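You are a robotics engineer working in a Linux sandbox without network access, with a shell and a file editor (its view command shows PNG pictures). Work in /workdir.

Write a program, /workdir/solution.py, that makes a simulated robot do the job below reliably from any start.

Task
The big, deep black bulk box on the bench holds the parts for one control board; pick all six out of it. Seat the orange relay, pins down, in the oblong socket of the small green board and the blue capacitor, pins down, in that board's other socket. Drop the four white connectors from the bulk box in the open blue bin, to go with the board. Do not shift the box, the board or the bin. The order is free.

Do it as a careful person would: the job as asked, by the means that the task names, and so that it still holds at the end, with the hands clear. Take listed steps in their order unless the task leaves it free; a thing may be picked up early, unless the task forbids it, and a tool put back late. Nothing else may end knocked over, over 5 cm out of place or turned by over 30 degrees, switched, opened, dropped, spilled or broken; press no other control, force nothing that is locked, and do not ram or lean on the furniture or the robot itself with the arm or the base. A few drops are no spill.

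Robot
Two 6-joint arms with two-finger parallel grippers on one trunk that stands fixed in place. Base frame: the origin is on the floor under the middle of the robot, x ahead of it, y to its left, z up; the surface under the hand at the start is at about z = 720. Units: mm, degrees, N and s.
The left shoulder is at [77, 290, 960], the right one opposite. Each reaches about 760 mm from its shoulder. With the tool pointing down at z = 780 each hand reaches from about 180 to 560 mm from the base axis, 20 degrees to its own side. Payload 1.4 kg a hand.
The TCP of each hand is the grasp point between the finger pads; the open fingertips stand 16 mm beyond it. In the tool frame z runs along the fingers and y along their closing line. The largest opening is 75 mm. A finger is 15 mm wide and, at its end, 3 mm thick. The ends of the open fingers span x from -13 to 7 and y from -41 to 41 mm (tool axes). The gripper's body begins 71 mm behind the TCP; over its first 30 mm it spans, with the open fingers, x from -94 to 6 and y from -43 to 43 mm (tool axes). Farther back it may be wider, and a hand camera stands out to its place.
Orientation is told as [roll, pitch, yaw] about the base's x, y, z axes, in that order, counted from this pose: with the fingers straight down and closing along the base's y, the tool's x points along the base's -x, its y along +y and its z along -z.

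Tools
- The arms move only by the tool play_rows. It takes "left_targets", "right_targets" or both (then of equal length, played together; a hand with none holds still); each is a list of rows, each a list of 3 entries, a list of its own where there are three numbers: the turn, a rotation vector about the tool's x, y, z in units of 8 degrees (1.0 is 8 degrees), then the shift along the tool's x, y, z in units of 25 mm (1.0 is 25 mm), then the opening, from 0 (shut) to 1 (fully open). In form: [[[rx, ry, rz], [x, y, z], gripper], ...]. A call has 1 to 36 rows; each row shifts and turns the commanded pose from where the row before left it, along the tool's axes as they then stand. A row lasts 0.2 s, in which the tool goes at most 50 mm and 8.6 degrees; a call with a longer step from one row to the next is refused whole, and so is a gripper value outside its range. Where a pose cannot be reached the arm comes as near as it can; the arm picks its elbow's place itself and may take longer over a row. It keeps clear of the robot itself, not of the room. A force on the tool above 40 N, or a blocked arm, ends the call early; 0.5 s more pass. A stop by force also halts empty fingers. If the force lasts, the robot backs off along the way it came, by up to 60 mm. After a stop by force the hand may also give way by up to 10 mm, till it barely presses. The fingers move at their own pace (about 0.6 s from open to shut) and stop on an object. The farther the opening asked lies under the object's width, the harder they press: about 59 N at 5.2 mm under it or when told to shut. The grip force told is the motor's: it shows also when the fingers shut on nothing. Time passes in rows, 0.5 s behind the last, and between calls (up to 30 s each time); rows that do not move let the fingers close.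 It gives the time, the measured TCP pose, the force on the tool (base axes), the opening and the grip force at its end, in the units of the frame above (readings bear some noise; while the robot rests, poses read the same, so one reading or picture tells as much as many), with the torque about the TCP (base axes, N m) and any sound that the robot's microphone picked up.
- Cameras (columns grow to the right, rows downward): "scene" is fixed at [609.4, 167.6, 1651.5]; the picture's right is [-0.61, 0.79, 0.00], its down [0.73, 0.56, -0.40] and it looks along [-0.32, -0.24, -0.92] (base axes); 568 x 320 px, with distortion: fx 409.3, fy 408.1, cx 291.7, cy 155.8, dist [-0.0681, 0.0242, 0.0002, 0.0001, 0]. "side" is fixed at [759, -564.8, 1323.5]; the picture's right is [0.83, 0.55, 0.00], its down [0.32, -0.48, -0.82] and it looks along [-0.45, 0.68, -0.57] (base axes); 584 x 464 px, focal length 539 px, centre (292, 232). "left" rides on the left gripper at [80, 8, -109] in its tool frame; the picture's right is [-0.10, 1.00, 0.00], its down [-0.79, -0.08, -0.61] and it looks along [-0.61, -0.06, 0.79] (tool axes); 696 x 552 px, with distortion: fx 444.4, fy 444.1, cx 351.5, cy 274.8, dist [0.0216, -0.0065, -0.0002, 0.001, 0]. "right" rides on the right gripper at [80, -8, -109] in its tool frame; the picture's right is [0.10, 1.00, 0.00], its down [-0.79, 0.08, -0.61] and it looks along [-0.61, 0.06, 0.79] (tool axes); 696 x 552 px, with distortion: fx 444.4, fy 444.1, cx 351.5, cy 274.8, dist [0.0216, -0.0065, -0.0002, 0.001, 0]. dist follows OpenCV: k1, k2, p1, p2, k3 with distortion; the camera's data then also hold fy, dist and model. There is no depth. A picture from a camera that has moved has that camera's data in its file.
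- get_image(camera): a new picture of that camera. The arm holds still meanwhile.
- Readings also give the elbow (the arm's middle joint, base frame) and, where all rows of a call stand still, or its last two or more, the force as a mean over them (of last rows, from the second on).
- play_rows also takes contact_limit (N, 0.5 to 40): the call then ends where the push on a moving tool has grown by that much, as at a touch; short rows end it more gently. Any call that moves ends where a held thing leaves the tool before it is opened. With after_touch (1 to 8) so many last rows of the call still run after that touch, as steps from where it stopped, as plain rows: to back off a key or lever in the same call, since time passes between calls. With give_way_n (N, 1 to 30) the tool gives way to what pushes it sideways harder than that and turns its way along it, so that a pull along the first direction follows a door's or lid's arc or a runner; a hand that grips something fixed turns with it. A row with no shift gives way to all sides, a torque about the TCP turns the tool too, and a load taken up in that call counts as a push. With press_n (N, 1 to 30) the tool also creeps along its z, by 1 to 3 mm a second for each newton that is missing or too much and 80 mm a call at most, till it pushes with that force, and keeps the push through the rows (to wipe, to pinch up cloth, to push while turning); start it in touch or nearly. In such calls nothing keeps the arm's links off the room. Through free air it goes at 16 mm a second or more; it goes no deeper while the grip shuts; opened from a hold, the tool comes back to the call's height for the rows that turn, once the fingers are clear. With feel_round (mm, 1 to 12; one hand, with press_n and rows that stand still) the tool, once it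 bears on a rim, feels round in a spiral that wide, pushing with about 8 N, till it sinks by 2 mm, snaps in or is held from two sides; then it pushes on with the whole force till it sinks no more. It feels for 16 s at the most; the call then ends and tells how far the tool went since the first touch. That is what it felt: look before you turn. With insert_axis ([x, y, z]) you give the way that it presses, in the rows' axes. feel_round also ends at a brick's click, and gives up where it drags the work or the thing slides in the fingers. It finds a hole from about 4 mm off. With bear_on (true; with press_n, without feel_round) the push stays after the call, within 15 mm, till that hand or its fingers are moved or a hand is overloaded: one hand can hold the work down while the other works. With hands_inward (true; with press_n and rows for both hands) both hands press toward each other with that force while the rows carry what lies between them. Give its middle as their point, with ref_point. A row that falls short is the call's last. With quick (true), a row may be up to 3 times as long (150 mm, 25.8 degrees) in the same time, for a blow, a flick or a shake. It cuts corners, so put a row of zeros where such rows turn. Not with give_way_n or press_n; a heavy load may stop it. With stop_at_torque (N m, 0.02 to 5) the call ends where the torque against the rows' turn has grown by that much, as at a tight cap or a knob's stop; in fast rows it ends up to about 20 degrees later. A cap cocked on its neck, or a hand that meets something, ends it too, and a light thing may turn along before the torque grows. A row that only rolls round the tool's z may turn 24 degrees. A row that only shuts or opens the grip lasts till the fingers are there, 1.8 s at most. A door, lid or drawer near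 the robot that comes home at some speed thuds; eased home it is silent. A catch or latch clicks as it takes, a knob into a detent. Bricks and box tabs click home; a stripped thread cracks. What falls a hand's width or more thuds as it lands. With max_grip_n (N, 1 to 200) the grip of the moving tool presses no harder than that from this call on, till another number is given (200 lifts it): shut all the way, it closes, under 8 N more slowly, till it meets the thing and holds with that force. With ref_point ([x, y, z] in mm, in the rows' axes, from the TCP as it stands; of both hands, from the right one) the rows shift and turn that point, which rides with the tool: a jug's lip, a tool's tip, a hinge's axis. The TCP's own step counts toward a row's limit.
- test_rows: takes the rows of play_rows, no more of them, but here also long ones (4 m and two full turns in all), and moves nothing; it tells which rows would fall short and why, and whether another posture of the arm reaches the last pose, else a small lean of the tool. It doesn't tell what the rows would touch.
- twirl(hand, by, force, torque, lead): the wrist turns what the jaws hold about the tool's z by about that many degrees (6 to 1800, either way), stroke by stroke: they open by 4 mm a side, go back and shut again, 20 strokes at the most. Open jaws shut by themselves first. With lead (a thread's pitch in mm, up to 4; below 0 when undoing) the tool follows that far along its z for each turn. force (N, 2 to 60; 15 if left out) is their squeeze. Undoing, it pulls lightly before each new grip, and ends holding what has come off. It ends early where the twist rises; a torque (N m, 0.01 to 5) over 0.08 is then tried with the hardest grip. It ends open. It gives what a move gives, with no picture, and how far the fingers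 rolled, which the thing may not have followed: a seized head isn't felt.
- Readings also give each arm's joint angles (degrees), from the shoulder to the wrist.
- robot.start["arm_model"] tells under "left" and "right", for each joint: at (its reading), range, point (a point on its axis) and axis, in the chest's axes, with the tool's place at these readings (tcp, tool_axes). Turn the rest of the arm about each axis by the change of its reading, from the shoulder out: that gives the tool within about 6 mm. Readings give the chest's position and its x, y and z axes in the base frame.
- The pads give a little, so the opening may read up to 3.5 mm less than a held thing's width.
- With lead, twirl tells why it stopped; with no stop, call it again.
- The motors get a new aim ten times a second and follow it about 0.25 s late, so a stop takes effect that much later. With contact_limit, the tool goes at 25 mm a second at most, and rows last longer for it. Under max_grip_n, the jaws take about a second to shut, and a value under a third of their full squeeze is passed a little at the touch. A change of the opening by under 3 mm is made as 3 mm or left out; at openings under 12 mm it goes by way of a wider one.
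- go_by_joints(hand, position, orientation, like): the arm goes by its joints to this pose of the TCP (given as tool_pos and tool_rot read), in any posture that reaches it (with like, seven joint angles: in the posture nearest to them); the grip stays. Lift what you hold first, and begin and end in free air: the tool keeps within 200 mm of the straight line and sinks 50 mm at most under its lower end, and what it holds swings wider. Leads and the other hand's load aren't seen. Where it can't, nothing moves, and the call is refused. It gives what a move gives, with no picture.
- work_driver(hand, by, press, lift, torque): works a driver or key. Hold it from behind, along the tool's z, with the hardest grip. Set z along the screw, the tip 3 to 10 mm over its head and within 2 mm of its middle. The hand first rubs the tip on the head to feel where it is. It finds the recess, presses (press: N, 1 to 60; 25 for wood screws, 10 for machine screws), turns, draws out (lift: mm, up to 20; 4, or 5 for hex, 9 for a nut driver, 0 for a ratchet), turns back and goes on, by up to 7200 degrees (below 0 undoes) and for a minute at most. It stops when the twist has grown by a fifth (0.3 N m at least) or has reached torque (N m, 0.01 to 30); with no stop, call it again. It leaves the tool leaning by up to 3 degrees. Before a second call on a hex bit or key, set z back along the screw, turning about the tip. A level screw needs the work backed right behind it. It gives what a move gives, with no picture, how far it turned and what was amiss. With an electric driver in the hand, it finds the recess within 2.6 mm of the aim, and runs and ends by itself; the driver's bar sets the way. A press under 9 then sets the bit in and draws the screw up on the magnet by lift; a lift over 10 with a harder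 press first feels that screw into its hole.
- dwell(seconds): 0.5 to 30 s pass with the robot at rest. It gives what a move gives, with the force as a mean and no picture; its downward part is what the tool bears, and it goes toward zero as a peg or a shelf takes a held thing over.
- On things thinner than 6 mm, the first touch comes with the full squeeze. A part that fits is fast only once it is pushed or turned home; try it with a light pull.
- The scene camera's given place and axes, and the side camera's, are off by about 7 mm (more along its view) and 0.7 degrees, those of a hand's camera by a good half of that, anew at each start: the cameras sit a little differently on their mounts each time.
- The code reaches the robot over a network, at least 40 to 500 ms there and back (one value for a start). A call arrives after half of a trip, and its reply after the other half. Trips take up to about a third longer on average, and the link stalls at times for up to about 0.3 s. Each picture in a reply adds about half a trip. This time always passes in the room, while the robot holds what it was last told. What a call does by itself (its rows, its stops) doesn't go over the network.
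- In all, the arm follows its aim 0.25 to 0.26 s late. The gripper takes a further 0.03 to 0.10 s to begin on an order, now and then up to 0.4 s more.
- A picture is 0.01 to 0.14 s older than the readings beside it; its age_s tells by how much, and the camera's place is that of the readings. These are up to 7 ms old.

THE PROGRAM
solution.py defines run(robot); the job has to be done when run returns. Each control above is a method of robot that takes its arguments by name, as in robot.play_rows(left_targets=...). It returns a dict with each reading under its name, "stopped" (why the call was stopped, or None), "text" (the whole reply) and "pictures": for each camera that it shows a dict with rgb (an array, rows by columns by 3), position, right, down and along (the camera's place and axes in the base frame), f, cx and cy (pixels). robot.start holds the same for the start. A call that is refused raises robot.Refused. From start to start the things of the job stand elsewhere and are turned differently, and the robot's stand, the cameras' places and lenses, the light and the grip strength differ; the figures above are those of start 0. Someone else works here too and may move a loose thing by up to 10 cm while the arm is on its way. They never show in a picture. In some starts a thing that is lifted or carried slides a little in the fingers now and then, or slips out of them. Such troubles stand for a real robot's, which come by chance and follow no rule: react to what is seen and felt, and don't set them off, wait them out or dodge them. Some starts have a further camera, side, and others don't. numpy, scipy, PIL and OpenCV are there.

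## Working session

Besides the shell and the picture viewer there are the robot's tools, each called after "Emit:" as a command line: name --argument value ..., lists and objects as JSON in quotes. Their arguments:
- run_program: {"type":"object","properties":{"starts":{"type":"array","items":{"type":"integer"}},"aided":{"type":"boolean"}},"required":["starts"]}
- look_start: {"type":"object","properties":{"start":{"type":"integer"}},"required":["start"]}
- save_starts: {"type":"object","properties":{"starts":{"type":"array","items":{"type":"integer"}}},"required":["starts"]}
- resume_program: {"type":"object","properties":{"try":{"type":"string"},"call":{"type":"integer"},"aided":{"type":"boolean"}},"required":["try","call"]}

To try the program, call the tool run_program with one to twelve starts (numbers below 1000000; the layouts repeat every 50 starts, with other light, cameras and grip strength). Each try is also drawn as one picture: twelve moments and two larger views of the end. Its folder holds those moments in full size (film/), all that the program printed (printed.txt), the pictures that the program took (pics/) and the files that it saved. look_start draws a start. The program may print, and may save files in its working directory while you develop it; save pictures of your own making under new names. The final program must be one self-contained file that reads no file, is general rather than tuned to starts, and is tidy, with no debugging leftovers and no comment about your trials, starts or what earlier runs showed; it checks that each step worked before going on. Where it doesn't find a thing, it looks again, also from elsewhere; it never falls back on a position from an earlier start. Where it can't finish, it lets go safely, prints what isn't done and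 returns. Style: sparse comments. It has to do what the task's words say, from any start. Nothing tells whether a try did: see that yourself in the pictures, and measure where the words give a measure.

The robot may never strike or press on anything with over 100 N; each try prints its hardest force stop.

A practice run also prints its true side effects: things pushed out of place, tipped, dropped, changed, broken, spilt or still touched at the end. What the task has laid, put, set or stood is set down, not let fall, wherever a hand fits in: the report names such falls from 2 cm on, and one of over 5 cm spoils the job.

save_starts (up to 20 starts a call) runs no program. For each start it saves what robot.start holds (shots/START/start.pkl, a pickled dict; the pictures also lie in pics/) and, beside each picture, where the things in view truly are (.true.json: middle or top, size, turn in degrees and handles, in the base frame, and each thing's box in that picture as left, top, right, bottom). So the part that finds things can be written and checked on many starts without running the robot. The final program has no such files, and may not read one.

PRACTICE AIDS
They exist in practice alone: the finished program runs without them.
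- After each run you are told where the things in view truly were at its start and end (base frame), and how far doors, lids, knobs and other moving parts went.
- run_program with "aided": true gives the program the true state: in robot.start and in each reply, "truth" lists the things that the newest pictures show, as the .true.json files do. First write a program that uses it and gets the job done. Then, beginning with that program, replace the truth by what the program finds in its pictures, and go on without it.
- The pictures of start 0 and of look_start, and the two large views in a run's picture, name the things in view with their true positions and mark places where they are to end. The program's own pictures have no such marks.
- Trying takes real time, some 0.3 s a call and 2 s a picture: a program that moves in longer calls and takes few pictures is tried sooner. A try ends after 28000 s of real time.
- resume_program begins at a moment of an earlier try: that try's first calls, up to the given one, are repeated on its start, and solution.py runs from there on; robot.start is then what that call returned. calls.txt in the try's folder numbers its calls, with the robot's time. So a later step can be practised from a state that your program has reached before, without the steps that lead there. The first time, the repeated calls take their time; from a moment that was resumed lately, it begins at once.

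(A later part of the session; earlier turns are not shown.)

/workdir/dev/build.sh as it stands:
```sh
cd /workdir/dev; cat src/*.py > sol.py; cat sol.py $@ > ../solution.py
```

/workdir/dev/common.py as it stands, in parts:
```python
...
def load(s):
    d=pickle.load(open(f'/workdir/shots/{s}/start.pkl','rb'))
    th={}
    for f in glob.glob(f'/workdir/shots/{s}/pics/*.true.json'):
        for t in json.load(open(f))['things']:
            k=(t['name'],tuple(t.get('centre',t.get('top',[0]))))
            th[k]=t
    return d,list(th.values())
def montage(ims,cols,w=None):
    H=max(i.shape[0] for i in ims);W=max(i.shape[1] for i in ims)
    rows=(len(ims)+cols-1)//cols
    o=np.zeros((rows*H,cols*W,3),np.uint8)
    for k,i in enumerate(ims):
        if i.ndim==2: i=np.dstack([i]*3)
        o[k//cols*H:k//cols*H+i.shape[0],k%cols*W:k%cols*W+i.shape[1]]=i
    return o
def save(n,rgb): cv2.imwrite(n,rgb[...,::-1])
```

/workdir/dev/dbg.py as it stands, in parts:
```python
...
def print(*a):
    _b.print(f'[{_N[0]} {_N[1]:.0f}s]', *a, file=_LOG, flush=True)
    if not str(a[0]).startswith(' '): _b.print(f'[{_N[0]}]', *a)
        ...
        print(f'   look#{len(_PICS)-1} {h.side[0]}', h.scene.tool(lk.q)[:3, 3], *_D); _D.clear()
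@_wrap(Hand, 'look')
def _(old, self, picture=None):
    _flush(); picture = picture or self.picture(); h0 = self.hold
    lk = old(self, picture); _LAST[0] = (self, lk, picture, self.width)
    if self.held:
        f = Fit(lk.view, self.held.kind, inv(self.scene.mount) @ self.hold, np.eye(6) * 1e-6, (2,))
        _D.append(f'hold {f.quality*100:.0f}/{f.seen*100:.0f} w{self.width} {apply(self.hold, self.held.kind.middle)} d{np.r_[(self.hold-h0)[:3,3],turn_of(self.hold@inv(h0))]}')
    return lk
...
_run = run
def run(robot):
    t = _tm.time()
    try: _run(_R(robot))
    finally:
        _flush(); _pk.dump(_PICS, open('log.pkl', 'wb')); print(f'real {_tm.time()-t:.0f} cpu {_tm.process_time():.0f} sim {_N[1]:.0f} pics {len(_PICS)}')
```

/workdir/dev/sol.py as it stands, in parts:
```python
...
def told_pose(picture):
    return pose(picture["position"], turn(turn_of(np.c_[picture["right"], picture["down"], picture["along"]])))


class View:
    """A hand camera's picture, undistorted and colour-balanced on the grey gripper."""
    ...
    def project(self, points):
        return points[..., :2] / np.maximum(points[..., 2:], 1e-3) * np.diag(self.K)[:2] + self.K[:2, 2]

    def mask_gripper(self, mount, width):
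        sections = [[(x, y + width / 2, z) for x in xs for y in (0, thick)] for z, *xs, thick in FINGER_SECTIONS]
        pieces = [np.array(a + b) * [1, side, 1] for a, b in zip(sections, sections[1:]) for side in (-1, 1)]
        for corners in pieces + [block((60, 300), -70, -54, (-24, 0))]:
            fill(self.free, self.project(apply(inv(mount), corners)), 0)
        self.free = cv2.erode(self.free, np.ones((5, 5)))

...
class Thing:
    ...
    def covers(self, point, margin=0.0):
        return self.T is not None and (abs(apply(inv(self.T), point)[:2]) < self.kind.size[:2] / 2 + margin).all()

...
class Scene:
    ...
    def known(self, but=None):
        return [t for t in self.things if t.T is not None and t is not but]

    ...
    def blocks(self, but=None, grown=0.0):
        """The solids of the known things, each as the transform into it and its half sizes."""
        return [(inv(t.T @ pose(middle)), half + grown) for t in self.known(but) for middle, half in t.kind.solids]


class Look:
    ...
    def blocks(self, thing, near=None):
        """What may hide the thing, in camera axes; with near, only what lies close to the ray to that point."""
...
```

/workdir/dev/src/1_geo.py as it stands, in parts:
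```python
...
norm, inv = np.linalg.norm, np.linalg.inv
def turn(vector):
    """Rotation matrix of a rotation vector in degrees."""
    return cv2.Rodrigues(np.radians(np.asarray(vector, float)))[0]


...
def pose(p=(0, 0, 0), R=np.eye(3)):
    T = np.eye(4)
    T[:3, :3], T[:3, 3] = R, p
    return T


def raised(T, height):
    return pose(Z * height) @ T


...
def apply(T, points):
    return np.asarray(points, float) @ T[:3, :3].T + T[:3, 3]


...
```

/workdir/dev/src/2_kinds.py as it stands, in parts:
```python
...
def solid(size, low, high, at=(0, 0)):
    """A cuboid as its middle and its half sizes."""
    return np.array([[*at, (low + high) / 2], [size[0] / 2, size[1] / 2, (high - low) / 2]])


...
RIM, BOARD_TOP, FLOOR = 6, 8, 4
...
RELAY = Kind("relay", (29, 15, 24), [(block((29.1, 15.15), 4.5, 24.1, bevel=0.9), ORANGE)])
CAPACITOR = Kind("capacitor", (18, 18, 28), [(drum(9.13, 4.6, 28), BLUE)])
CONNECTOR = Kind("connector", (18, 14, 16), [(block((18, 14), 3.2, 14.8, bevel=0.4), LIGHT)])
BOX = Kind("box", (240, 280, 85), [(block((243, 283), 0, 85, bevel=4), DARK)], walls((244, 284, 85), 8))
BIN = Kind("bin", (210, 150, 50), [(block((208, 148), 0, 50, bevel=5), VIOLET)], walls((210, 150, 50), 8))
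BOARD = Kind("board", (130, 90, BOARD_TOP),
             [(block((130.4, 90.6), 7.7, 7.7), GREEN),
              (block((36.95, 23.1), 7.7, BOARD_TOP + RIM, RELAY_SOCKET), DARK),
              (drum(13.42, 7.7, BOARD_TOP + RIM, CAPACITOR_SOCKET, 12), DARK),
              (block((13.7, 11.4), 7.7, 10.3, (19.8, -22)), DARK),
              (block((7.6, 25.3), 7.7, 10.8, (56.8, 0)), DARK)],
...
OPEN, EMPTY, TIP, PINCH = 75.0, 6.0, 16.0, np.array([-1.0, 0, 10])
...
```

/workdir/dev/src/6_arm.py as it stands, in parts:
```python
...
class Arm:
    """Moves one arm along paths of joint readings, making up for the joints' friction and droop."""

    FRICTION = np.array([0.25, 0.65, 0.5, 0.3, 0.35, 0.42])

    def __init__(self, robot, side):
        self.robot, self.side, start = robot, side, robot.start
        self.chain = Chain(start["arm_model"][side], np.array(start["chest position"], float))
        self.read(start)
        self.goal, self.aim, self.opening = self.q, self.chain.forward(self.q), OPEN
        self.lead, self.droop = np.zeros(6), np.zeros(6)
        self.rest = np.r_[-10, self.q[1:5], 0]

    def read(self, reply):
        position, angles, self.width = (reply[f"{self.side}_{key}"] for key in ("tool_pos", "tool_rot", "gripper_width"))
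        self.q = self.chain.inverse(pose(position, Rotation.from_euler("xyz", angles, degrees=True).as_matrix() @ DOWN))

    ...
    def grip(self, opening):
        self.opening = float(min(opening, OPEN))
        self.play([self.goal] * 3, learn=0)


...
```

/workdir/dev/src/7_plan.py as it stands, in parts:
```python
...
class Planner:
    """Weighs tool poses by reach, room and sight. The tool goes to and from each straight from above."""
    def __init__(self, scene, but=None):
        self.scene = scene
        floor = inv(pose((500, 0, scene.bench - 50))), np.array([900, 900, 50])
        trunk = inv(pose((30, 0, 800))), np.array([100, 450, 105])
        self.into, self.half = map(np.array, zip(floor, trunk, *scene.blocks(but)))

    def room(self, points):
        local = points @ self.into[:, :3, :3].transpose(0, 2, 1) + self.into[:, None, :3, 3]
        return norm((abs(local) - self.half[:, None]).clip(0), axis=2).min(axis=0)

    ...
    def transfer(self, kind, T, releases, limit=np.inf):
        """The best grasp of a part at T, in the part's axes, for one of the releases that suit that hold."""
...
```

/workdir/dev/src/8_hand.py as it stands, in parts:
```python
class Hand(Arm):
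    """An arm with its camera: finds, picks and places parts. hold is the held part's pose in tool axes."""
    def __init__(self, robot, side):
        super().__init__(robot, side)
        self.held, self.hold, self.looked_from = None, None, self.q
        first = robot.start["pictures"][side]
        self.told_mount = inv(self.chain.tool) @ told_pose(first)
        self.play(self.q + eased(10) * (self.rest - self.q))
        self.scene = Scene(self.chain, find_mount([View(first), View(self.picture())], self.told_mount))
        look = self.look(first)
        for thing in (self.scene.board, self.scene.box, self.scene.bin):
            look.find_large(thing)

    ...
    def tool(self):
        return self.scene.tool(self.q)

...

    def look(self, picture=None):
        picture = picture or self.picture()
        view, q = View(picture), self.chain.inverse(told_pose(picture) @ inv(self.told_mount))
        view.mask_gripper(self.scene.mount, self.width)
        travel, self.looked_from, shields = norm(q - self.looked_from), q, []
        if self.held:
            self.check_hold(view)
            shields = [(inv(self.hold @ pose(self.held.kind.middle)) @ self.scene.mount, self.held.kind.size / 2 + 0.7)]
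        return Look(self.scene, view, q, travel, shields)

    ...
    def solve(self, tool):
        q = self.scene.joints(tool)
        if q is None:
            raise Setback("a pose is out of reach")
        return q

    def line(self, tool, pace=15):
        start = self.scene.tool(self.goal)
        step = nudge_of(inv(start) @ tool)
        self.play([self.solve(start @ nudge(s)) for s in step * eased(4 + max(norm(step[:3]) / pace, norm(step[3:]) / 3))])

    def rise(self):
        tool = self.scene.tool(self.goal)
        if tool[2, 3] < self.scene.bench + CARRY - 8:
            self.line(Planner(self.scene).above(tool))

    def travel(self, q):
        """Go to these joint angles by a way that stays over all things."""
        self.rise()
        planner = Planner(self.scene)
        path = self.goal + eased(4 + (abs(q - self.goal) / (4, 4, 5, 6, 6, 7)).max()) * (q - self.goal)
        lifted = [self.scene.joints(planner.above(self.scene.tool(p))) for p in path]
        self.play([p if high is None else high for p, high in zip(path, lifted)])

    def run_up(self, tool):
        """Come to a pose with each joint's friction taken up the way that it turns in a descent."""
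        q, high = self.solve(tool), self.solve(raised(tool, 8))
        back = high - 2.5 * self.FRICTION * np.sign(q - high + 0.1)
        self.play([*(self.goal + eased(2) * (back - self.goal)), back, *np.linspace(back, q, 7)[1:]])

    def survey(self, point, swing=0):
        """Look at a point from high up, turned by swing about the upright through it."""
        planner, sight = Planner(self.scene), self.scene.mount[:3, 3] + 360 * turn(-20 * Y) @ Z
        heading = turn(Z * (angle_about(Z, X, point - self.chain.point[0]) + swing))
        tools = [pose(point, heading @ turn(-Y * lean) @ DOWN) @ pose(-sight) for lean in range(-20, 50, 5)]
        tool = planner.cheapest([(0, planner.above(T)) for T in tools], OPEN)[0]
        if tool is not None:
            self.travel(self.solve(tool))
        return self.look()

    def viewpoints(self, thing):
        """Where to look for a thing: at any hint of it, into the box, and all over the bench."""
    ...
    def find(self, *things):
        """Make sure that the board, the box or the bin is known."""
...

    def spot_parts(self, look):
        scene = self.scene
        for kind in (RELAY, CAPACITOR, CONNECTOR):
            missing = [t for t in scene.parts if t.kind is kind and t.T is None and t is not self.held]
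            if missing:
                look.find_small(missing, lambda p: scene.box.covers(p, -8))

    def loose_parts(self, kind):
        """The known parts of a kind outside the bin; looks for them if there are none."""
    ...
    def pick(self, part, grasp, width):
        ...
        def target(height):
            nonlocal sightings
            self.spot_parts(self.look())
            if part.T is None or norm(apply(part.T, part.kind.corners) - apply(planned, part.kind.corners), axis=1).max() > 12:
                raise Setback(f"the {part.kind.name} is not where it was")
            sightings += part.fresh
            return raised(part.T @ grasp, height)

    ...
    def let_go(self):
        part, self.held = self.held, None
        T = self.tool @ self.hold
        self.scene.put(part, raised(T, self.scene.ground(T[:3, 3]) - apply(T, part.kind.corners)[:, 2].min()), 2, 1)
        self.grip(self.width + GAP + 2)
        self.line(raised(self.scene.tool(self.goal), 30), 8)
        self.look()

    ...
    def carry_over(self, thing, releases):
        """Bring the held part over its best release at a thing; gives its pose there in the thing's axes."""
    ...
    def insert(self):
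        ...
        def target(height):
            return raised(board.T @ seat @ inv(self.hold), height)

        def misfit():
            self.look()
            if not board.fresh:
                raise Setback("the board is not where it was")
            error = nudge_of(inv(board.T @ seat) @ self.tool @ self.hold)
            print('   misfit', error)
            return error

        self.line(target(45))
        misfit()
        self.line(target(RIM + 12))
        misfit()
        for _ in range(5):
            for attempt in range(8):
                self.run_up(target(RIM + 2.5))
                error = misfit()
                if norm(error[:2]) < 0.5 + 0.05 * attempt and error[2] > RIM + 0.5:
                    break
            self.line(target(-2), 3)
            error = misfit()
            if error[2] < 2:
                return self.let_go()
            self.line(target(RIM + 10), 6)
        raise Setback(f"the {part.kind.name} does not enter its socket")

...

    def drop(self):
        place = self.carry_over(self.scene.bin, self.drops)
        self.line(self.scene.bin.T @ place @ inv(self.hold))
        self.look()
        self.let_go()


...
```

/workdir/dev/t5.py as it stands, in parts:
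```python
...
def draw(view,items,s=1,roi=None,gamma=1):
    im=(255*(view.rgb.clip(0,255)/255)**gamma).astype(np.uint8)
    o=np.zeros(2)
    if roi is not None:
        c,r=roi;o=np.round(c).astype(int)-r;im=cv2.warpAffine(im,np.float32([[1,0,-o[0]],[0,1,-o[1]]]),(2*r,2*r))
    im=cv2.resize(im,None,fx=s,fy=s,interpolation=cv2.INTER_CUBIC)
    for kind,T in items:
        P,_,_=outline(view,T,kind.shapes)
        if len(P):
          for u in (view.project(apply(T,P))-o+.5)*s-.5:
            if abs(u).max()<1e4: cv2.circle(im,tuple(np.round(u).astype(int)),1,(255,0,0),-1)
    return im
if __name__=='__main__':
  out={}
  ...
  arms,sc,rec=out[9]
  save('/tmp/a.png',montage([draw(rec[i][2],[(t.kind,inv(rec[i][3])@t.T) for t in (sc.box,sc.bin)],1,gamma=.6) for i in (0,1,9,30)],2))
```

View /workdir/runs/008_start1/film.png

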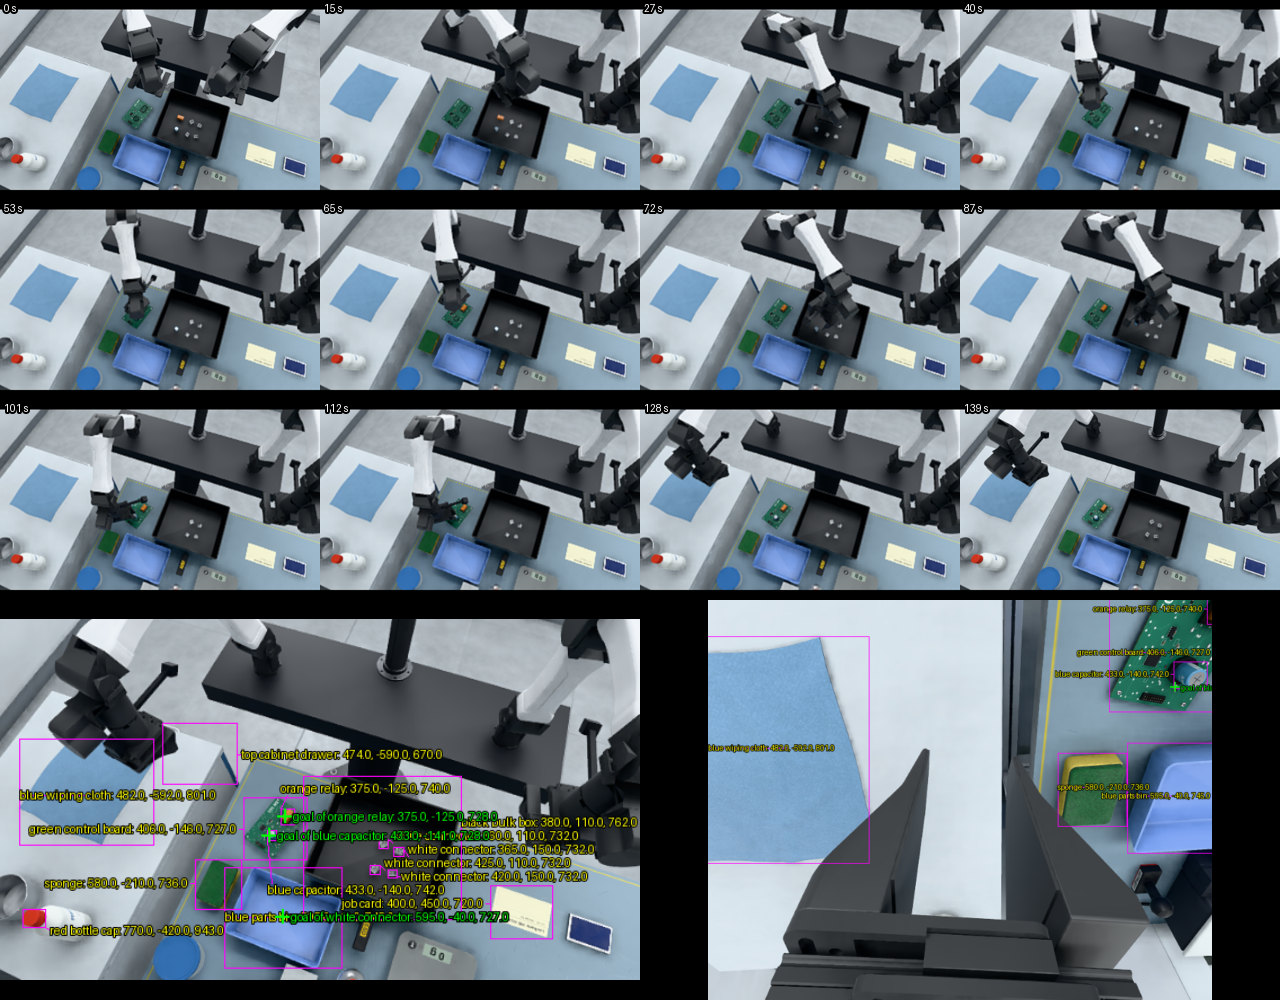

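```bash
cd /workdir/dev; python - <<'E'
p='src/8_hand.py';s=open(p).read()
s=s[:s.index('def run(robot)')]
s=s.replace("inv(self.chain.tool) @ told_pose(first)","inv(self.aim) @ told_pose(first)")
s=s.replace('''        look = self.look(first)
''','''        look = self.take_in(first)
''')
s=s.replace('''    def look(self, picture=None):
        picture = picture or self.picture()
''','''    def look(self):
        look = self.take_in(self.picture())
        self.q = look.q
        return look

    def take_in(self, picture):
''')
s=s.replace('''            for attempt in range(8):
                self.run_up(target(RIM + 2.5))
                error = misfit()
                if norm(error[:2]) < 0.5 + 0.05 * attempt and error[2] > RIM + 0.5:
                    break
''','''            for attempt in range(10):
                self.run_up(target(RIM + 2.5), 0.7 if attempt == 1 else 0.35)
                if norm((self.tool - target(0))[:2, 3]) < 0.8 and norm(misfit()[:2]) < 0.5 + 0.04 * attempt:
                    break
''')
s=s.replace("def run_up(self, tool):","def run_up(self, tool, learn=0.5):").replace("*np.linspace(back, q, 7)[1:]])","*np.linspace(back, q, 7)[1:]], learn)")
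s=s.replace('''    def drop(self):
        place = self.carry_over(self.scene.bin, self.drops)
        self.line(self.scene.bin.T @ place @ inv(self.hold))
        self.look()
        self.let_go()
''','''    def stands(self, kind, near, hold):
        """Tool poses that stand a part on a free spot of the box's floor, the nearer to a point the better."""
        scene = self.scene
        for spot in apply(scene.box.T, [(x, y, FLOOR) for x in range(-50, 51, 25) for y in range(-69, 70, 23)]):
            if all(norm((t.middle - spot)[:2]) > 36 for t in scene.known() if t.kind.small and t.kind is not kind):
                for yaw in range(0, 360, 30):
                    yield max(norm((spot - near)[:2]) - 430, 0) / 20, pose(spot, turn(Z * yaw)) @ inv(hold)

    def put_into(self, container, releases):
        place = self.carry_over(container, releases)
        place = container.T @ place
        for height in (25, 0):
            self.line(raised(place @ inv(self.hold), height), 8)
            self.look()
        self.let_go()

    def withdraw(self):
        """After a setback: open the fingers unless they hold a part, and rise."""
        if self.held and self.width < EMPTY:
            self.held.hint, self.held = np.append(self.tool[:2, 3], self.scene.bench), None
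        if not self.held and self.opening < 25:
            self.grip(max(self.width + 10, 25))
        self.rise()
''')
s=s.replace("lambda p: scene.box.covers(p, -8))","lambda p: anywhere or scene.box.covers(p, -8))").replace("def spot_parts(self, look):","def spot_parts(self, look, anywhere=False):")
open(p,'w').write(s)
p='src/6_arm.py';s=open(p).read()
s=s.replace("        self.rest = np.r_[-10, self.q[1:5], 0]\n","").replace("0.35, 0.42])\n","0.35, 0.42])\n    REST = np.array([-10.0, 13, 94, 73, 90, 0])\n")
open(p,'w').write(s)
p='src/7_plan.py';s=open(p).read()
a=s.index("        floor = inv");b=s.index("    def room")
s=s[:a]+'''        solids = [solid((2000, 2000), 0, scene.bench), solid((200, 900), 0, 905, (30, 0))]  # the bench, the robot's trunk
        if scene.board.T is not None:  # furniture may stand beyond the board's end of the bench
            edge = apply(scene.board.T, BOARD.corners)[:, 1].min() - 30
            solids.append(solid((2000, 400), 0, scene.bench + 85, (0, min(edge, -280) - 200)))
        self.into, self.half = map(np.array, zip(*[(pose(-middle), half) for middle, half in solids], *scene.blocks(but)))

'''+s[b:]
open(p,'w').write(s)
E
sed -i 's/self.rest/self.REST/' src/8_hand.py
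sed -i "s/@_wrap(Hand, 'look')/@_wrap(Hand, 'take_in')/; s/def _(old, self, picture=None)/def _(old, self, picture)/; s/ picture = picture or self.picture();//" dbg.py
cat > src/9_job.py <<'E'
class Job:
    def __init__(self, robot):
        self.robot = robot
        self.hands = [Hand(robot, side) for side in ("right", "left")]
        self.to_do = [RELAY, CAPACITOR] + [CONNECTOR] * 4

    def use(self, hand):
        """Clear the other arm out of this one's way."""
        for other in self.hands:
            if other is not hand and norm(other.goal - other.REST) > 1:
                other.travel(other.REST)

    def fetch(self, hand, kind, releases, limit=np.inf):
        """Pick the part of this kind that is easiest to bring to one of the releases, if any is easy enough."""
        best = None
        for part in hand.loose_parts(kind):
            plan, cost = Planner(hand.scene, part).transfer(kind, part.T, releases, limit)
            if plan:
                best, limit = (part, *plan), cost
        print(hand.side, kind.name, f'cost {limit:.1f}' if best else 'no plan')
        if best:
            hand.pick(*best)
        return bool(best)

    def seat(self, kind, attempt):
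        hand, helper = self.hands
        self.use(hand)
        hand.find(hand.scene.board, hand.scene.box)
        if self.fetch(hand, kind, functools.partial(hand.seats, kind), 4.5 + 2 * attempt):
            hand.insert()
            return True
        self.use(helper)
        helper.find(helper.scene.box)
        stands = functools.partial(helper.stands, kind, hand.chain.point[0])
        if self.fetch(helper, kind, stands):
            helper.put_into(helper.scene.box, stands)

    def drop(self):
        for hand in self.hands[::-1]:
            self.use(hand)
            hand.find(hand.scene.box, hand.scene.bin)
            if self.fetch(hand, CONNECTOR, hand.drops):
                hand.put_into(hand.scene.bin, hand.drops)
                return True

    def work(self):
        for kind in list(self.to_do):
            for attempt in range(3):
                try:
                    if self.drop() if kind is CONNECTOR else self.seat(kind, attempt):
                        self.to_do.remove(kind)
                        break
                except Setback as setback:
                    print("Setback:", setback)
                    for hand in self.hands:
                        hand.withdraw()
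                        if hand.held:
                            return
                        if norm(hand.goal - hand.REST) > 1:
                            hand.look()
        hand = self.hands[1]
        hand.survey(hand.scene.bin.middle)
        self.use(None)


def run(robot):
    Job(robot).work()
E
python - <<'E'
p='/workdir/dev/src/8_hand.py';s=open(p).read()
s=s.replace('''        if tool is not None:
            self.travel(self.solve(tool))
''','''        if tool is not None:
            self.rise()
            self.opening = self.opening if self.held else OPEN
            self.travel(self.solve(tool))
''')
open(p,'w').write(s)
E
bash build.sh dbg.py; python -c "import sol"
```

```text
(no output)
```

Emit:
run_program --starts '[2,3,4,18]'

```text
start 2: the program crashed; ended at 207 s after 120 calls; force stops 0; side effects: connector is still touched; picture: runs/009_start2/film.png
truly, at the start (base frame, mm): orange relay middle [360.0, 55.0, 736.0], turned -90.0 degrees; green board relay socket top [439.0, -152.0, 728.0], turned 144.0 degrees; blue capacitor middle [420.0, 55.0, 738.0], turned -90.0 degrees; green board capacitor socket top [391.0, -117.0, 728.0], turned 144.0 degrees; white connector middle [420.0, 150.0, 732.0], turned -70.0 degrees; blue parts bin middle [595.0, -40.0, 745.0], turned -90.0 degrees; white connector middle [425.0, 110.0, 732.0], turned -20.0 degrees; white connector middle [365.0, 150.0, 732.0], turned -90.0 degrees; white connector middle [360.0, 110.0, 732.0], turned -45.0 degrees; black bulk box middle [380.0, 110.0, 762.0], turned 0.0 degrees; green control board middle [418.0, -122.0, 727.0], turned 144.0 degrees; parts scale tare button middle [554.0, 235.0, 739.0], slid to -0.0 (shut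 0.0, open 2.0); board brush middle [560.0, 130.0, 736.0], turned 0.0 degrees; job card middle [400.0, 450.0, 720.0], turned -90.0 degrees; flux remover spray button middle [670.0, 135.0, 862.0], slid to -0.0 (shut 0.0, open 3.0); sponge middle [580.0, -210.0, 736.0]
truly, at the end (base frame, mm): orange relay middle [438.0, -151.0, 740.0], turned 145.0 degrees; green board relay socket top [438.0, -152.0, 728.0], turned 145.0 degrees; blue capacitor middle [388.0, -118.0, 742.0], turned 111.0 degrees; green board capacitor socket top [389.0, -118.0, 728.0], turned 145.0 degrees; white connector middle [420.0, 150.0, 732.0], turned -70.0 degrees; blue parts bin middle [595.0, -40.0, 745.0], turned -90.0 degrees; white connector middle [425.0, 110.0, 732.0], turned -20.0 degrees; white connector middle [583.0, -1.0, 783.0], turned 20.0 degrees; white connector middle [360.0, 110.0, 732.0], turned -45.0 degrees; board brush middle [560.0, 130.0, 736.0], turned 0.0 degrees; flux remover can middle [670.0, 135.0, 785.0], turned -90.0 degrees; print button middle [750.0, 7.0, 784.0], slid to -0.0 (shut 0.0, open 3.0); flux remover spray button middle [670.0, 135.0, 862.0], slid to -0.0 (shut 0.0, open 3.0); label printer switch middle [750.0, 63.0, 789.0], turned to 0.0 degrees (shut 0.0, open 60.0); green control board middle [417.0, -122.0, 727.0], turned 145.0 degrees; sponge middle [580.0, -210.0, 736.0]
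truly, parts that move: parts scale tare button slides from 0 (shut) to 2 (open) mm: -0 at the start, -0 to -0 on the way, -0 at the end; flux remover spray button slides from 0 (shut) to 3 (open) mm: -0 at the start, -0 to -0 on the way, -0 at the end; top cabinet drawer slides from 0 (shut) to 420 (open) mm: 0 at the start, 0 to 0 on the way, 0 at the end; print button slides from 0 (shut) to 3 (open) mm: -0 at the start, -0 to -0 on the way, -0 at the end; label printer switch turns from 0 (shut) to 60 (open) degrees: 0 at the start, 0 to 0 on the way, 0 at the end
[8] right relay cost 0.5
[58] right capacitor cost 0.6
[104] left connector cost 4.1
[120] Setback: a pose is out of reach
[120] real 336 cpu 14 sim 207 pics 47
Traceback (most recent call last):
  File "solution.py", line 1047, in work
    if self.drop() if kind is CONNECTOR else self.seat(kind, attempt):
       ~~~~~~~~~^^
  File "solution.py", line 1040, in drop
    hand.put_into(hand.scene.bin, hand.drops)
    ~~~~~~~~~~~~~^^^^^^^^^^^^^^^^^^^^^^^^^^^^
  File "solution.py", line 985, in put_into
    self.line(raised(place @ inv(self.hold), height), 8)
    ~~~~~~~~~^^^^^^^^^^^^^^^^^^^^^^^^^^^^^^^^^^^^^^^^^^^
  File "solution.py", line 787, in line
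    self.play([self.solve(start @ nudge(s)) for s in step * eased(4 + max(norm(step[:3]) / pace, norm(step[3:]) / 3))])
               ~~~~~~~~~~^^^^^^^^^^^^^^^^^^
  File "solution.py", line 781, in solve
    raise Setback("a pose is out of reach")
<run_path>.Setback: a pose is out of reach

During handling of the above exception, another exception occurred:

Traceback (most recent call last):
  File "solution.py", line 1117, in run
    try: _run(_R(robot))
         ~~~~^^^^^^^^^^^
  File "solution.py", line 1064, in run
    Job(robot).work()
    ~~~~~~~~~~~~~~~^^
  File "solution.py", line 1053, in work
    hand.withdraw()
    ~~~~~~~~~~~~~^^
  File "solution.py", line 995, in withdraw
    self.rise()
    ~~~~~~~~~^^
  File "solution.py", line 792, in rise
    self.line(Planner(self.scene).above(tool))
    ~~~~~~~~~^^^^^^^^^^^^^^^^^^^^^^^^^^^^^^^^^
  File "solution.py", line 787, in line
    self.play([self.solve(start @ nudge(s)) for s in step * eased(4 + max(norm(step[:3]) / pace, norm(step[3:]) / 3))])
               ~~~~~~~~~~^^^^^^^^^^^^^^^^^^
  File "solution.py", line 781, in solve
    raise Setback("a pose is out of reach")
<run_path>.Setback: a pose is out of reach

start 3: the program ran to its end; ended at 345 s after 195 calls; force stops 0; side effects: none; picture: runs/009_start3/film.png
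truly, at the start (base frame, mm): orange relay middle [410.0, 55.0, 736.0], turned -90.0 degrees; green board relay socket top [407.0, -194.0, 728.0], turned -114.0 degrees; blue capacitor middle [470.0, 55.0, 738.0], turned -90.0 degrees; green board capacitor socket top [383.0, -249.0, 728.0], turned -114.0 degrees; white connector middle [470.0, 150.0, 732.0], turned -70.0 degrees; blue parts bin middle [645.0, -40.0, 745.0], turned -90.0 degrees; white connector middle [475.0, 110.0, 732.0], turned -20.0 degrees; white connector middle [415.0, 150.0, 732.0], turned -90.0 degrees; white connector middle [410.0, 110.0, 732.0], turned -45.0 degrees; black bulk box middle [430.0, 110.0, 762.0], turned 0.0 degrees; green control board middle [382.0, -221.0, 727.0], turned -114.0 degrees; board brush middle [610.0, 130.0, 736.0], turned 0.0 degrees; parts scale tare button middle [604.0, 235.0, 739.0], slid to -0.0 (shut 0.0, open 2.0); job card middle [450.0, 450.0, 720.0], turned -90.0 degrees; flux remover spray button middle [720.0, 135.0, 862.0], slid to -0.0 (shut 0.0, open 3.0); sponge middle [630.0, -210.0, 736.0]
truly, at the end (base frame, mm): orange relay middle [407.0, -193.0, 740.0], turned -115.0 degrees; green board relay socket top [407.0, -194.0, 728.0], turned -114.0 degrees; blue capacitor middle [383.0, -249.0, 742.0], turned -123.0 degrees; green board capacitor socket top [383.0, -249.0, 728.0], turned -114.0 degrees; white connector middle [645.0, -25.0, 732.0], turned 64.0 degrees; blue parts bin middle [645.0, -40.0, 745.0], turned -90.0 degrees; white connector middle [616.0, -38.0, 731.0], turned 11.0 degrees; white connector middle [635.0, 8.0, 731.0], turned -57.0 degrees; white connector middle [672.0, -1.0, 732.0], turned -51.0 degrees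; green control board middle [382.0, -221.0, 727.0], turned -114.0 degrees; job card middle [450.0, 450.0, 720.0], turned -90.0 degrees; black bulk box middle [430.0, 110.0, 762.0], turned 0.0 degrees; blue wiping cloth middle [532.0, -592.0, 801.0], its own corners [[409.0, -466.0, 801.0], [405.0, -705.0, 802.0], [646.0, -712.0, 801.0], [651.0, -473.0, 801.0]], 100% lying open; parts scale tare button middle [604.0, 235.0, 739.0], slid to -0.0 (shut 0.0, open 2.0); sponge middle [630.0, -210.0, 736.0]; board brush middle [610.0, 130.0, 736.0], turned 0.0 degrees
truly, parts that move: parts scale tare button slides from 0 (shut) to 2 (open) mm: -0 at the start, -0 to -0 on the way, -0 at the end; flux remover spray button slides from 0 (shut) to 3 (open) mm: -0 at the start, -0 to -0 on the way, -0 at the end; top cabinet drawer slides from 0 (shut) to 420 (open) mm: 0 at the start, 0 to 0 on the way, 0 at the end; label printer switch turns from 0 (shut) to 60 (open) degrees: 0 at the start, 0 to 0 on the way, 0 at the end; print button slides from 0 (shut) to 3 (open) mm: -0 at the start, -0 to -0 on the way, -0 at the end
[8] right relay cost 0.7
[43] right capacitor cost 2.3
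[89] left connector cost 8.4
[110] left connector cost 8.1
[133] left connector cost 8.1
[139] Setback: the connector is not where it was
[141] left connector cost 7.9
[169] left connector cost 8.0
[195] real 540 cpu 30 sim 344 pics 78

start 4: the program ran to its end; ended at 320 s after 185 calls; force stops 0; side effects: none; picture: runs/009_start4/film.png
truly, at the start (base frame, mm): orange relay middle [310.0, 5.0, 736.0], turned -90.0 degrees; green board relay socket top [363.0, -240.0, 728.0], turned -127.0 degrees; blue capacitor middle [370.0, 5.0, 738.0], turned -90.0 degrees; green board capacitor socket top [326.0, -288.0, 728.0], turned -127.0 degrees; white connector middle [370.0, 100.0, 732.0], turned -70.0 degrees; blue parts bin middle [545.0, -90.0, 745.0], turned -90.0 degrees; white connector middle [375.0, 60.0, 732.0], turned -20.0 degrees; white connector middle [315.0, 100.0, 732.0], turned -90.0 degrees; white connector middle [310.0, 60.0, 732.0], turned -45.0 degrees; black bulk box middle [330.0, 60.0, 762.0], turned 0.0 degrees; green control board middle [332.0, -261.0, 727.0], turned -127.0 degrees; parts scale tare button middle [504.0, 185.0, 739.0], slid to -0.0 (shut 0.0, open 2.0); board brush middle [510.0, 80.0, 736.0], turned 0.0 degrees; flux remover spray button middle [620.0, 85.0, 862.0], slid to -0.0 (shut 0.0, open 3.0); sponge middle [530.0, -260.0, 736.0]; flux remover can middle [620.0, 85.0, 785.0], turned -90.0 degrees
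truly, at the end (base frame, mm): orange relay middle [362.0, -240.0, 740.0], turned -127.0 degrees; green board relay socket top [363.0, -240.0, 728.0], turned -127.0 degrees; blue capacitor middle [325.0, -288.0, 742.0], turned 121.0 degrees; green board capacitor socket top [326.0, -288.0, 728.0], turned -127.0 degrees; white connector middle [536.0, -75.0, 732.0], turned 3.0 degrees; blue parts bin middle [535.0, -95.0, 745.0], turned -90.0 degrees; white connector middle [562.0, -63.0, 732.0], turned 6.0 degrees; white connector middle [553.0, -19.0, 731.0], turned -132.0 degrees; white connector middle [530.0, -55.0, 732.0], turned -86.0 degrees; job card middle [350.0, 400.0, 720.0], turned -90.0 degrees; green control board middle [332.0, -261.0, 727.0], turned -127.0 degrees; blue ink pad middle [350.0, 550.0, 726.0], turned -90.0 degrees; sponge middle [530.0, -260.0, 736.0]; parts scale tare button middle [504.0, 185.0, 739.0], slid to -0.0 (shut 0.0, open 2.0); blue wiping cloth middle [432.0, -642.0, 801.0], its own corners [[309.0, -516.0, 801.0], [305.0, -755.0, 802.0], [546.0, -762.0, 801.0], [551.0, -523.0, 801.0]], 100% lying open; parts scale middle [590.0, 240.0, 729.0], turned -90.0 degrees
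truly, parts that move: parts scale tare button slides from 0 (shut) to 2 (open) mm: -0 at the start, -0 to -0 on the way, -0 at the end; flux remover spray button slides from 0 (shut) to 3 (open) mm: -0 at the start, -0 to -0 on the way, -0 at the end; print button slides from 0 (shut) to 3 (open) mm: -0 at the start, -0 to -0 on the way, -0 at the end; label printer switch turns from 0 (shut) to 60 (open) degrees: 0 at the start, 0 to 0 on the way, 0 at the end; label printer lid turns from 0 (shut) to 100 (open) degrees: -0 at the start, -0 to -0 on the way, -0 at the end
[8] right relay cost 0.3
[43] right capacitor cost 0.1
[81] left connector cost 7.2
[83] Setback: the connector is not where it was
[84] left connector cost 6.0
[109] left connector cost 3.2
[113] Setback: the connector is not where it was
[115] left connector cost 4.8
[136] left connector cost 2.8
[158] left connector cost 5.8
[185] real 530 cpu 27 sim 320 pics 74

start 18: the program crashed; ended at 381 s after 210 calls; force stops 0; side effects: none; picture: runs/009_start18/film.png
truly, at the start (base frame, mm): orange relay middle [410.0, 105.0, 736.0], turned -90.0 degrees; green board relay socket top [419.0, -172.0, 728.0], turned -155.0 degrees; blue capacitor middle [470.0, 105.0, 738.0], turned -90.0 degrees; green board capacitor socket top [364.0, -198.0, 728.0], turned -155.0 degrees; white connector middle [470.0, 200.0, 732.0], turned -70.0 degrees; blue parts bin middle [645.0, 10.0, 745.0], turned -90.0 degrees; white connector middle [475.0, 160.0, 732.0], turned -20.0 degrees; white connector middle [415.0, 200.0, 732.0], turned -90.0 degrees; white connector middle [410.0, 160.0, 732.0], turned -45.0 degrees; black bulk box middle [430.0, 160.0, 762.0], turned 0.0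 degrees; green control board middle [382.0, -176.0, 727.0], turned -155.0 degrees; parts scale tare button middle [604.0, 285.0, 739.0], slid to -0.0 (shut 0.0, open 2.0); board brush middle [610.0, 180.0, 736.0], turned 0.0 degrees; job card middle [450.0, 500.0, 720.0], turned -90.0 degrees; flux remover spray button middle [720.0, 185.0, 862.0], slid to -0.0 (shut 0.0, open 3.0); flux remover can middle [720.0, 185.0, 785.0], turned -90.0 degrees
truly, at the end (base frame, mm): orange relay middle [418.0, -171.0, 740.0], turned -155.0 degrees; green board relay socket top [419.0, -172.0, 728.0], turned -155.0 degrees; blue capacitor middle [387.0, 93.0, 738.0], turned -92.0 degrees; green board capacitor socket top [365.0, -197.0, 728.0], turned -155.0 degrees; white connector middle [470.0, 200.0, 732.0], turned -70.0 degrees; blue parts bin middle [645.0, 10.0, 745.0], turned -90.0 degrees; white connector middle [475.0, 160.0, 732.0], turned -20.0 degrees; white connector middle [640.0, 52.0, 747.0], turned -34.0 degrees; white connector middle [640.0, 53.0, 732.0], turned -25.0 degrees; board brush middle [610.0, 180.0, 736.0], turned 0.0 degrees; flux remover can middle [720.0, 185.0, 785.0], turned -90.0 degrees; print button middle [800.0, 57.0, 784.0], slid to -0.0 (shut 0.0, open 3.0); flux remover spray button middle [720.0, 185.0, 862.0], slid to -0.0 (shut 0.0, open 3.0); label printer switch middle [800.0, 113.0, 789.0], turned to 0.0 degrees (shut 0.0, open 60.0); sponge middle [630.0, -160.0, 736.0]; label printer middle [840.0, 85.0, 762.0], turned -90.0 degrees
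truly, parts that move: parts scale tare button slides from 0 (shut) to 2 (open) mm: -0 at the start, -0 to -0 on the way, -0 at the end; flux remover spray button slides from 0 (shut) to 3 (open) mm: -0 at the start, -0 to -0 on the way, -0 at the end; top cabinet drawer slides from 0 (shut) to 420 (open) mm: 0 at the start, 0 to 0 on the way, 0 at the end; print button slides from 0 (shut) to 3 (open) mm: -0 at the start, -0 to -0 on the way, -0 at the end; label printer switch turns from 0 (shut) to 60 (open) degrees: 0 at the start, 0 to 0 on the way, 0 at the end
itor is not where it was
[152] right capacitor cost 0.9
[160] Setback: the capacitor is not where it was
[167] left connector cost 7.8
[188] left connector cost 7.7
[210] left connector cost 6.1
[210] Setback: a pose is out of reach
[210] real 587 cpu 28 sim 381 pics 81
Traceback (most recent call last):
  File "solution.py", line 1047, in work
    if self.drop() if kind is CONNECTOR else self.seat(kind, attempt):
       ~~~~~~~~~^^
  File "solution.py", line 1039, in drop
    if self.fetch(hand, CONNECTOR, hand.drops):
       ~~~~~~~~~~^^^^^^^^^^^^^^^^^^^^^^^^^^^^^
  File "solution.py", line 1019, in fetch
    hand.pick(*best)
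    ~~~~~~~~~^^^^^^^
  File "solution.py", line 873, in pick
    self.travel(self.solve(Planner(self.scene).above(planned @ grasp)))
    ~~~~~~~~~~~^^^^^^^^^^^^^^^^^^^^^^^^^^^^^^^^^^^^^^^^^^^^^^^^^^^^^^^^
  File "solution.py", line 796, in travel
    self.rise()
    ~~~~~~~~~^^
  File "solution.py", line 792, in rise
    self.line(Planner(self.scene).above(tool))
    ~~~~~~~~~^^^^^^^^^^^^^^^^^^^^^^^^^^^^^^^^^
  File "solution.py", line 787, in line
    self.play([self.solve(start @ nudge(s)) for s in step * eased(4 + max(norm(step[:3]) / pace, norm(step[3:]) / 3))])
               ~~~~~~~~~~^^^^^^^^^^^^^^^^^^
  File "solution.py", line 781, in solve
    raise Setback("a pose is out of reach")
<run_path>.Setback: a pose is out of reach

During handling of the above exception, another exception occurred:

Traceback (most recent call last):
  File "solution.py", line 1117, in run
    try: _run(_R(robot))
         ~~~~^^^^^^^^^^^
  File "solution.py", line 1064, in run
    Job(robot).work()
    ~~~~~~~~~~~~~~~^^
  File "solution.py", line 1053, in work
    hand.withdraw()
    ~~~~~~~~~~~~~^^
  File "solution.py", line 995, in withdraw
    self.rise()
    ~~~~~~~~~^^
  File "solution.py", line 792, in rise
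    self.line(Planner(self.scene).above(tool))
    ~~~~~~~~~^^^^^^^^^^^^^^^^^^^^^^^^^^^^^^^^^
  File "solution.py", line 787, in line
    self.play([self.solve(start @ nudge(s)) for s in step * eased(4 + max(norm(step[:3]) / pace, norm(step[3:]) / 3))])
               ~~~~~~~~~~^^^^^^^^^^^^^^^^^^
  File "solution.py", line 781, in solve
    raise Setback("a pose is out of reach")
<run_path>.Setback: a pose is out of reach
```

```bash
cd /workdir/dev; wc -l src/*; cat > v.py <<'E'
from t5 import *
KN={k.name:k for k in (RELAY,CAPACITOR,CONNECTOR,BOX,BIN,BOARD)}
def loadrun(r): 
    L=pickle.load(open(f'/workdir/runs/{r}/log.pkl','rb'))
    return L
def view_of(e):
    v=View({**e['pic'],'rgb':cv2.imdecode(e['pic']['rgb'],-1)});v.mask_gripper(e['mount'],e['width']);return v
if __name__=='__main__':
    # v.py scale cols [crop] run:idx,idx ...
    sc,cols=float(sys.argv[1]),int(sys.argv[2]);ims=[];roi=None;plain=False
    for a in sys.argv[3:]:
        if a=='plain': plain=True;continue
        if ':' not in a: roi=int(a);continue
        r,ii=a.split(':');L=loadrun(r)
        for i in ii.split(','):
            e=L[int(i)];v=view_of(e)
            im=draw(v,[] if plain else [(KN[n],T) for n,T,f in e['items']],sc,roi and (v.project(apply(inv(e['mount']),(0,0,22))),roi),.8)
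            cv2.putText(im,f"{r[-7:]}#{i}",(3,12),0,.45,(255,255,0),1);ims.append(im if roi else im[:int(len(im)*.85)])
    save('/tmp/a.png',montage(ims,cols))
E
sed -i 's/cv2.circle(im,tuple(np.round(u).astype(int)),1,/cv2.circle(im,tuple(np.round(u).astype(int)),int(s>1.9),/' t5.py
cat > lg.sh <<'E'
# lg.sh run from to [grep]
awk -v a=$2 -v b=$3 '{n=substr($1,2)+0; if(n>=a&&n<=b)print}' /workdir/runs/$1/log.txt | grep -E "${4:-.}" | sed 's/ droop \[[^]]*\]//; s/ dq \[[^]]*\]//' | tr -s ' ' | cut -c1-230
E
bash lg.sh 009_start4 76 185 'look|Set|cost' | cut -c1-190
```

```text
   60 src/1_geo.py
   64 src/2_kinds.py
  213 src/3_vis.py
   47 src/4_chain.py
  198 src/5_scene.py
   55 src/6_arm.py
   96 src/7_plan.py
  264 src/8_hand.py
   67 src/9_job.py
 1064 total
[79 138s] look#29 l [ 282.9 75.5 947.6] bin:70/28/1 box*:80/60/5
[81 140s] left connector cost 7.2
[81 140s] look#30 l [ 270.3 88.1 948.5] box:74/66/5 bin:66/31/2 con*:98/100/0 con*:100/100/0 con*:99/100/1 con*:95/100/1
[83 147s] Setback: the connector is not where it was
[84 147s] look#31 l [ 364.7 54.0 869.7] con:90/100/4 con:69/100/8 con:89/100/6 con:90/100/5 box:100/30/13 bin:13/21/3
[84 147s] left connector cost 6.0
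[84 147s] look#32 l [ 368.3 52.0 869.6] con:92/100/2 con:69/100/4 con:89/100/1 con:88/100/2 box:100/30/8 bin:12/21/2
[86 153s] look#33 l [ 306.9 94.9 860.1] con:91/73/1 con:99/100/14 con:91/100/4 con:92/100/2
[88 155s] look#34 l [ 306.3 97.2 803.4] con:99/100/11 con:89/100/5 con:90/100/1
[90 157s] look#35 l [ 309.7 100.9 770.9] con:91/85/1 con:94/100/8 con:90/100/3 con:92/100/1
[93 162s] look#36 l [ 307.8 100.2 749.0] con:97/71/17 con:98/100/4 con:88/100/3 con:82/100/2
[96 166s] look#37 l [ 310.3 98.1 764.5] con:92/100/2 con:99/100/4 con:100/53/2 hold 96/32 w13.4 [-2.8 0.0 12.3] d[-0.1 -0.0 -0.0 0.0 0.0 -0.0]
[99 174s] look#38 l [611.4 -23.0 869.4] bin:28/44/4 hold 53/33 w13.4 [-4.6 -0.0 14.0] d[-3.0 -0.0 1.5 -0.1 -8.2 0.2]
[101 177s] look#39 l [615.8 -26.4 801.9] bin:13/56/8 hold 52/33 w13.4 [-4.8 -0.0 13.8] d[-0.2 -0.0 -0.2 -0.0 0.2 0.0]
[103 180s] look#40 l [617.2 -31.7 783.1] bin:2/50/0 hold 53/33 w13.4 [-4.9 -0.0 13.8] d[-0.0 -0.0 -0.0 0.0 0.0 -0.0]
[106 184s] look#41 l [606.3 -25.0 772.5] bin:5/60/1 bin*:4/70/3
[109 189s] left connector cost 3.2
[109 189s] look#42 l [483.4 -22.9 942.7] con:18/100/7 con*:13/100/2 bin*:70/70/2
[111 194s] look#43 l [ 301.2 63.4 860.2] con:93/100/2 con:100/100/1 con:92/100/1
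[113 197s] Setback: the connector is not where it was
[113 197s] look#44 l [ 304.2 58.1 804.5] con:90/58/1 con:100/100/1 con:0/100/0 con*:0/100/0 con*:89/100/1
[115 200s] left connector cost 4.8
[115 200s] look#45 l [ 306.1 58.1 865.7] con:93/100/2 con:100/100/1 con:40/100/2 con*:51/100/1 box:91/24/5
[117 204s] look#46 l [ 370.1 61.5 864.8] con:91/100/1 con:90/100/3 box:48/32/13 bin:73/34/3 con*:92/100/0 con*:30/62/0
[119 207s] look#47 l [ 370.1 61.0 804.8] con:91/100/0 con:89/100/2 con:92/100/0 con*:27/69/0 con*:25/100/0 con*:20/54/0 con*:10/77/0
[121 209s] look#48 l [ 370.7 62.7 769.4] con:92/100/1 con:84/100/1 con:94/57/0 con*:33/73/0 con*:18/52/0 con*:0/91/0 con*:5/78/0
[123 212s] look#49 l [ 371.4 62.2 748.4] con:92/100/1 con:87/100/2 con:100/23/0 con*:32/64/0 con*:0/98/0 con*:11/77/0
[126 216s] look#50 l [ 371.8 61.7 762.7] con:88/100/5 con:100/44/1 hold 82/42 w17.6 [-1.5 -0.0 10.8] d[-0.8 -0.0 -1.0 -0.2 0.8 0.1]
[129 222s] look#51 l [557.8 -55.5 868.6] bin:60/40/4 hold 34/43 w17.6 [-3.1 -0.0 13.5] d[-1.9 0.0 2.7 -0.1 -2.2 0.0]
[131 226s] look#52 l [548.5 -55.7 789.8] bin:58/25/14 hold 76/43 w17.6 [-3.2 -0.0 13.5] d[-0.1 -0.0 -0.0 0.0 0.0 -0.0]
[133 228s] look#53 l [548.0 -54.0 759.3] bin:30/38/2 hold 49/46 w17.6 [-9.1 -0.1 15.5] d[ -7.3 -0.0 1.8 -0.1 -10.2 0.3]
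[136 233s] left connector cost 2.8
[136 233s] look#54 l [552.5 -57.0 792.7] con:59/100/13 con*:12/100/1 bin:57/31/3
[139 240s] look#55 l [ 254.1 108.9 867.9] con:100/100/3 con:93/100/5 box:89/42/8
[141 242s] look#56 l [ 256.2 108.9 804.1] con:100/68/4 con:90/100/1 con*:50/33/0 con*:65/37/0 con*:52/41/0
[143 245s] look#57 l [ 256.3 109.8 771.0] con:100/45/0 con:89/100/0 con*:47/53/0 con*:48/48/0 con*:100/20/0 con*:46/35/0
[145 247s] look#58 l [ 255.2 111.1 748.9] con:89/100/1 con*:64/42/0
[148 251s] look#59 l [ 258.4 108.0 765.4] con:100/100/1 hold 98/33 w13.4 [-2.4 -0.0 12.2] d[ 0.1 0.0 0.1 -0.0 -0.0 0.0]
[151 259s] look#60 l [522.4 -56.0 862.6] bin:91/51/8 hold 78/32 w13.4 [-2.5 -0.0 12.1] d[-0.0 -0.0 -0.0 0.0 0.0 -0.0]
[153 263s] look#61 l [518.6 -50.9 779.2] bin:73/43/5 hold 50/33 w13.4 [-8.4 0.0 9.8] d[-5.3 -0.0 -2.3 0.1 3.9 -0.1]
[155 265s] look#62 l [521.8 -46.7 753.7] bin:25/65/2 hold 50/33 w13.4 [-8.4 0.0 9.8] d[-0.0 0.0 -0.0 0.0 0.0 -0.0]
[158 270s] left connector cost 5.8
[158 270s] look#63 l [520.1 -44.2 776.0] con:60/100/7 con*:58/100/7 bin:41/57/3
[161 278s] look#64 l [ 359.5 99.9 867.4] con:94/100/2 box:100/34/1 con*:41/100/0 con*:16/73/0 con*:16/82/0
[163 280s] look#65 l [ 358.2 100.2 805.7] con:87/100/4 con*:36/100/0 con*:19/69/0 con*:0/62/0
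[165 283s] look#66 l [ 361.4 104.1 770.3] con:91/100/0 con*:29/28/0 con*:0/51/0 con*:36/75/0 con*:47/26/0
[168 288s] look#67 l [ 360.5 104.0 749.2] con:90/100/12 con*:0/48/0 con*:23/73/0
[171 292s] look#68 l [ 363.0 100.9 767.8] hold 79/45 w17.6 [-1.5 -0.0 12.0] d[-0.0 -0.0 -0.0 -0.0 -0.1 0.0]
[174 300s] look#69 l [520.2 -51.6 867.0] bin:76/50/5 hold 69/42 w17.6 [-0.2 0.1 8.6] d[ 2.9 -0.0 -3.0 0.7 12.0 -0.5]
[176 304s] look#70 l [517.6 -48.7 792.4] bin:77/46/2 hold 46/43 w17.6 [-0.4 0.1 8.4] d[-0.2 0.0 -0.1 -0.0 0.1 0.0]
[178 307s] look#71 l [519.6 -50.5 768.5] bin:52/48/1 hold 40/42 w17.6 [-0.3 0.1 8.5] d[ 0.1 -0.0 0.1 -0.0 -0.1 0.0]
[181 311s] look#72 l [521.1 -51.1 796.8] con:38/100/3 con*:37/100/1 bin:83/42/2
[184 316s] look#73 l [430.4 -24.1 960.9] bin:77/73/18
```

```bash
cd /workdir/dev; python v.py .56 4 009_start4:1,29,38,39,40,41,42,44,53,54,71,73
```

```text
(no output)
```

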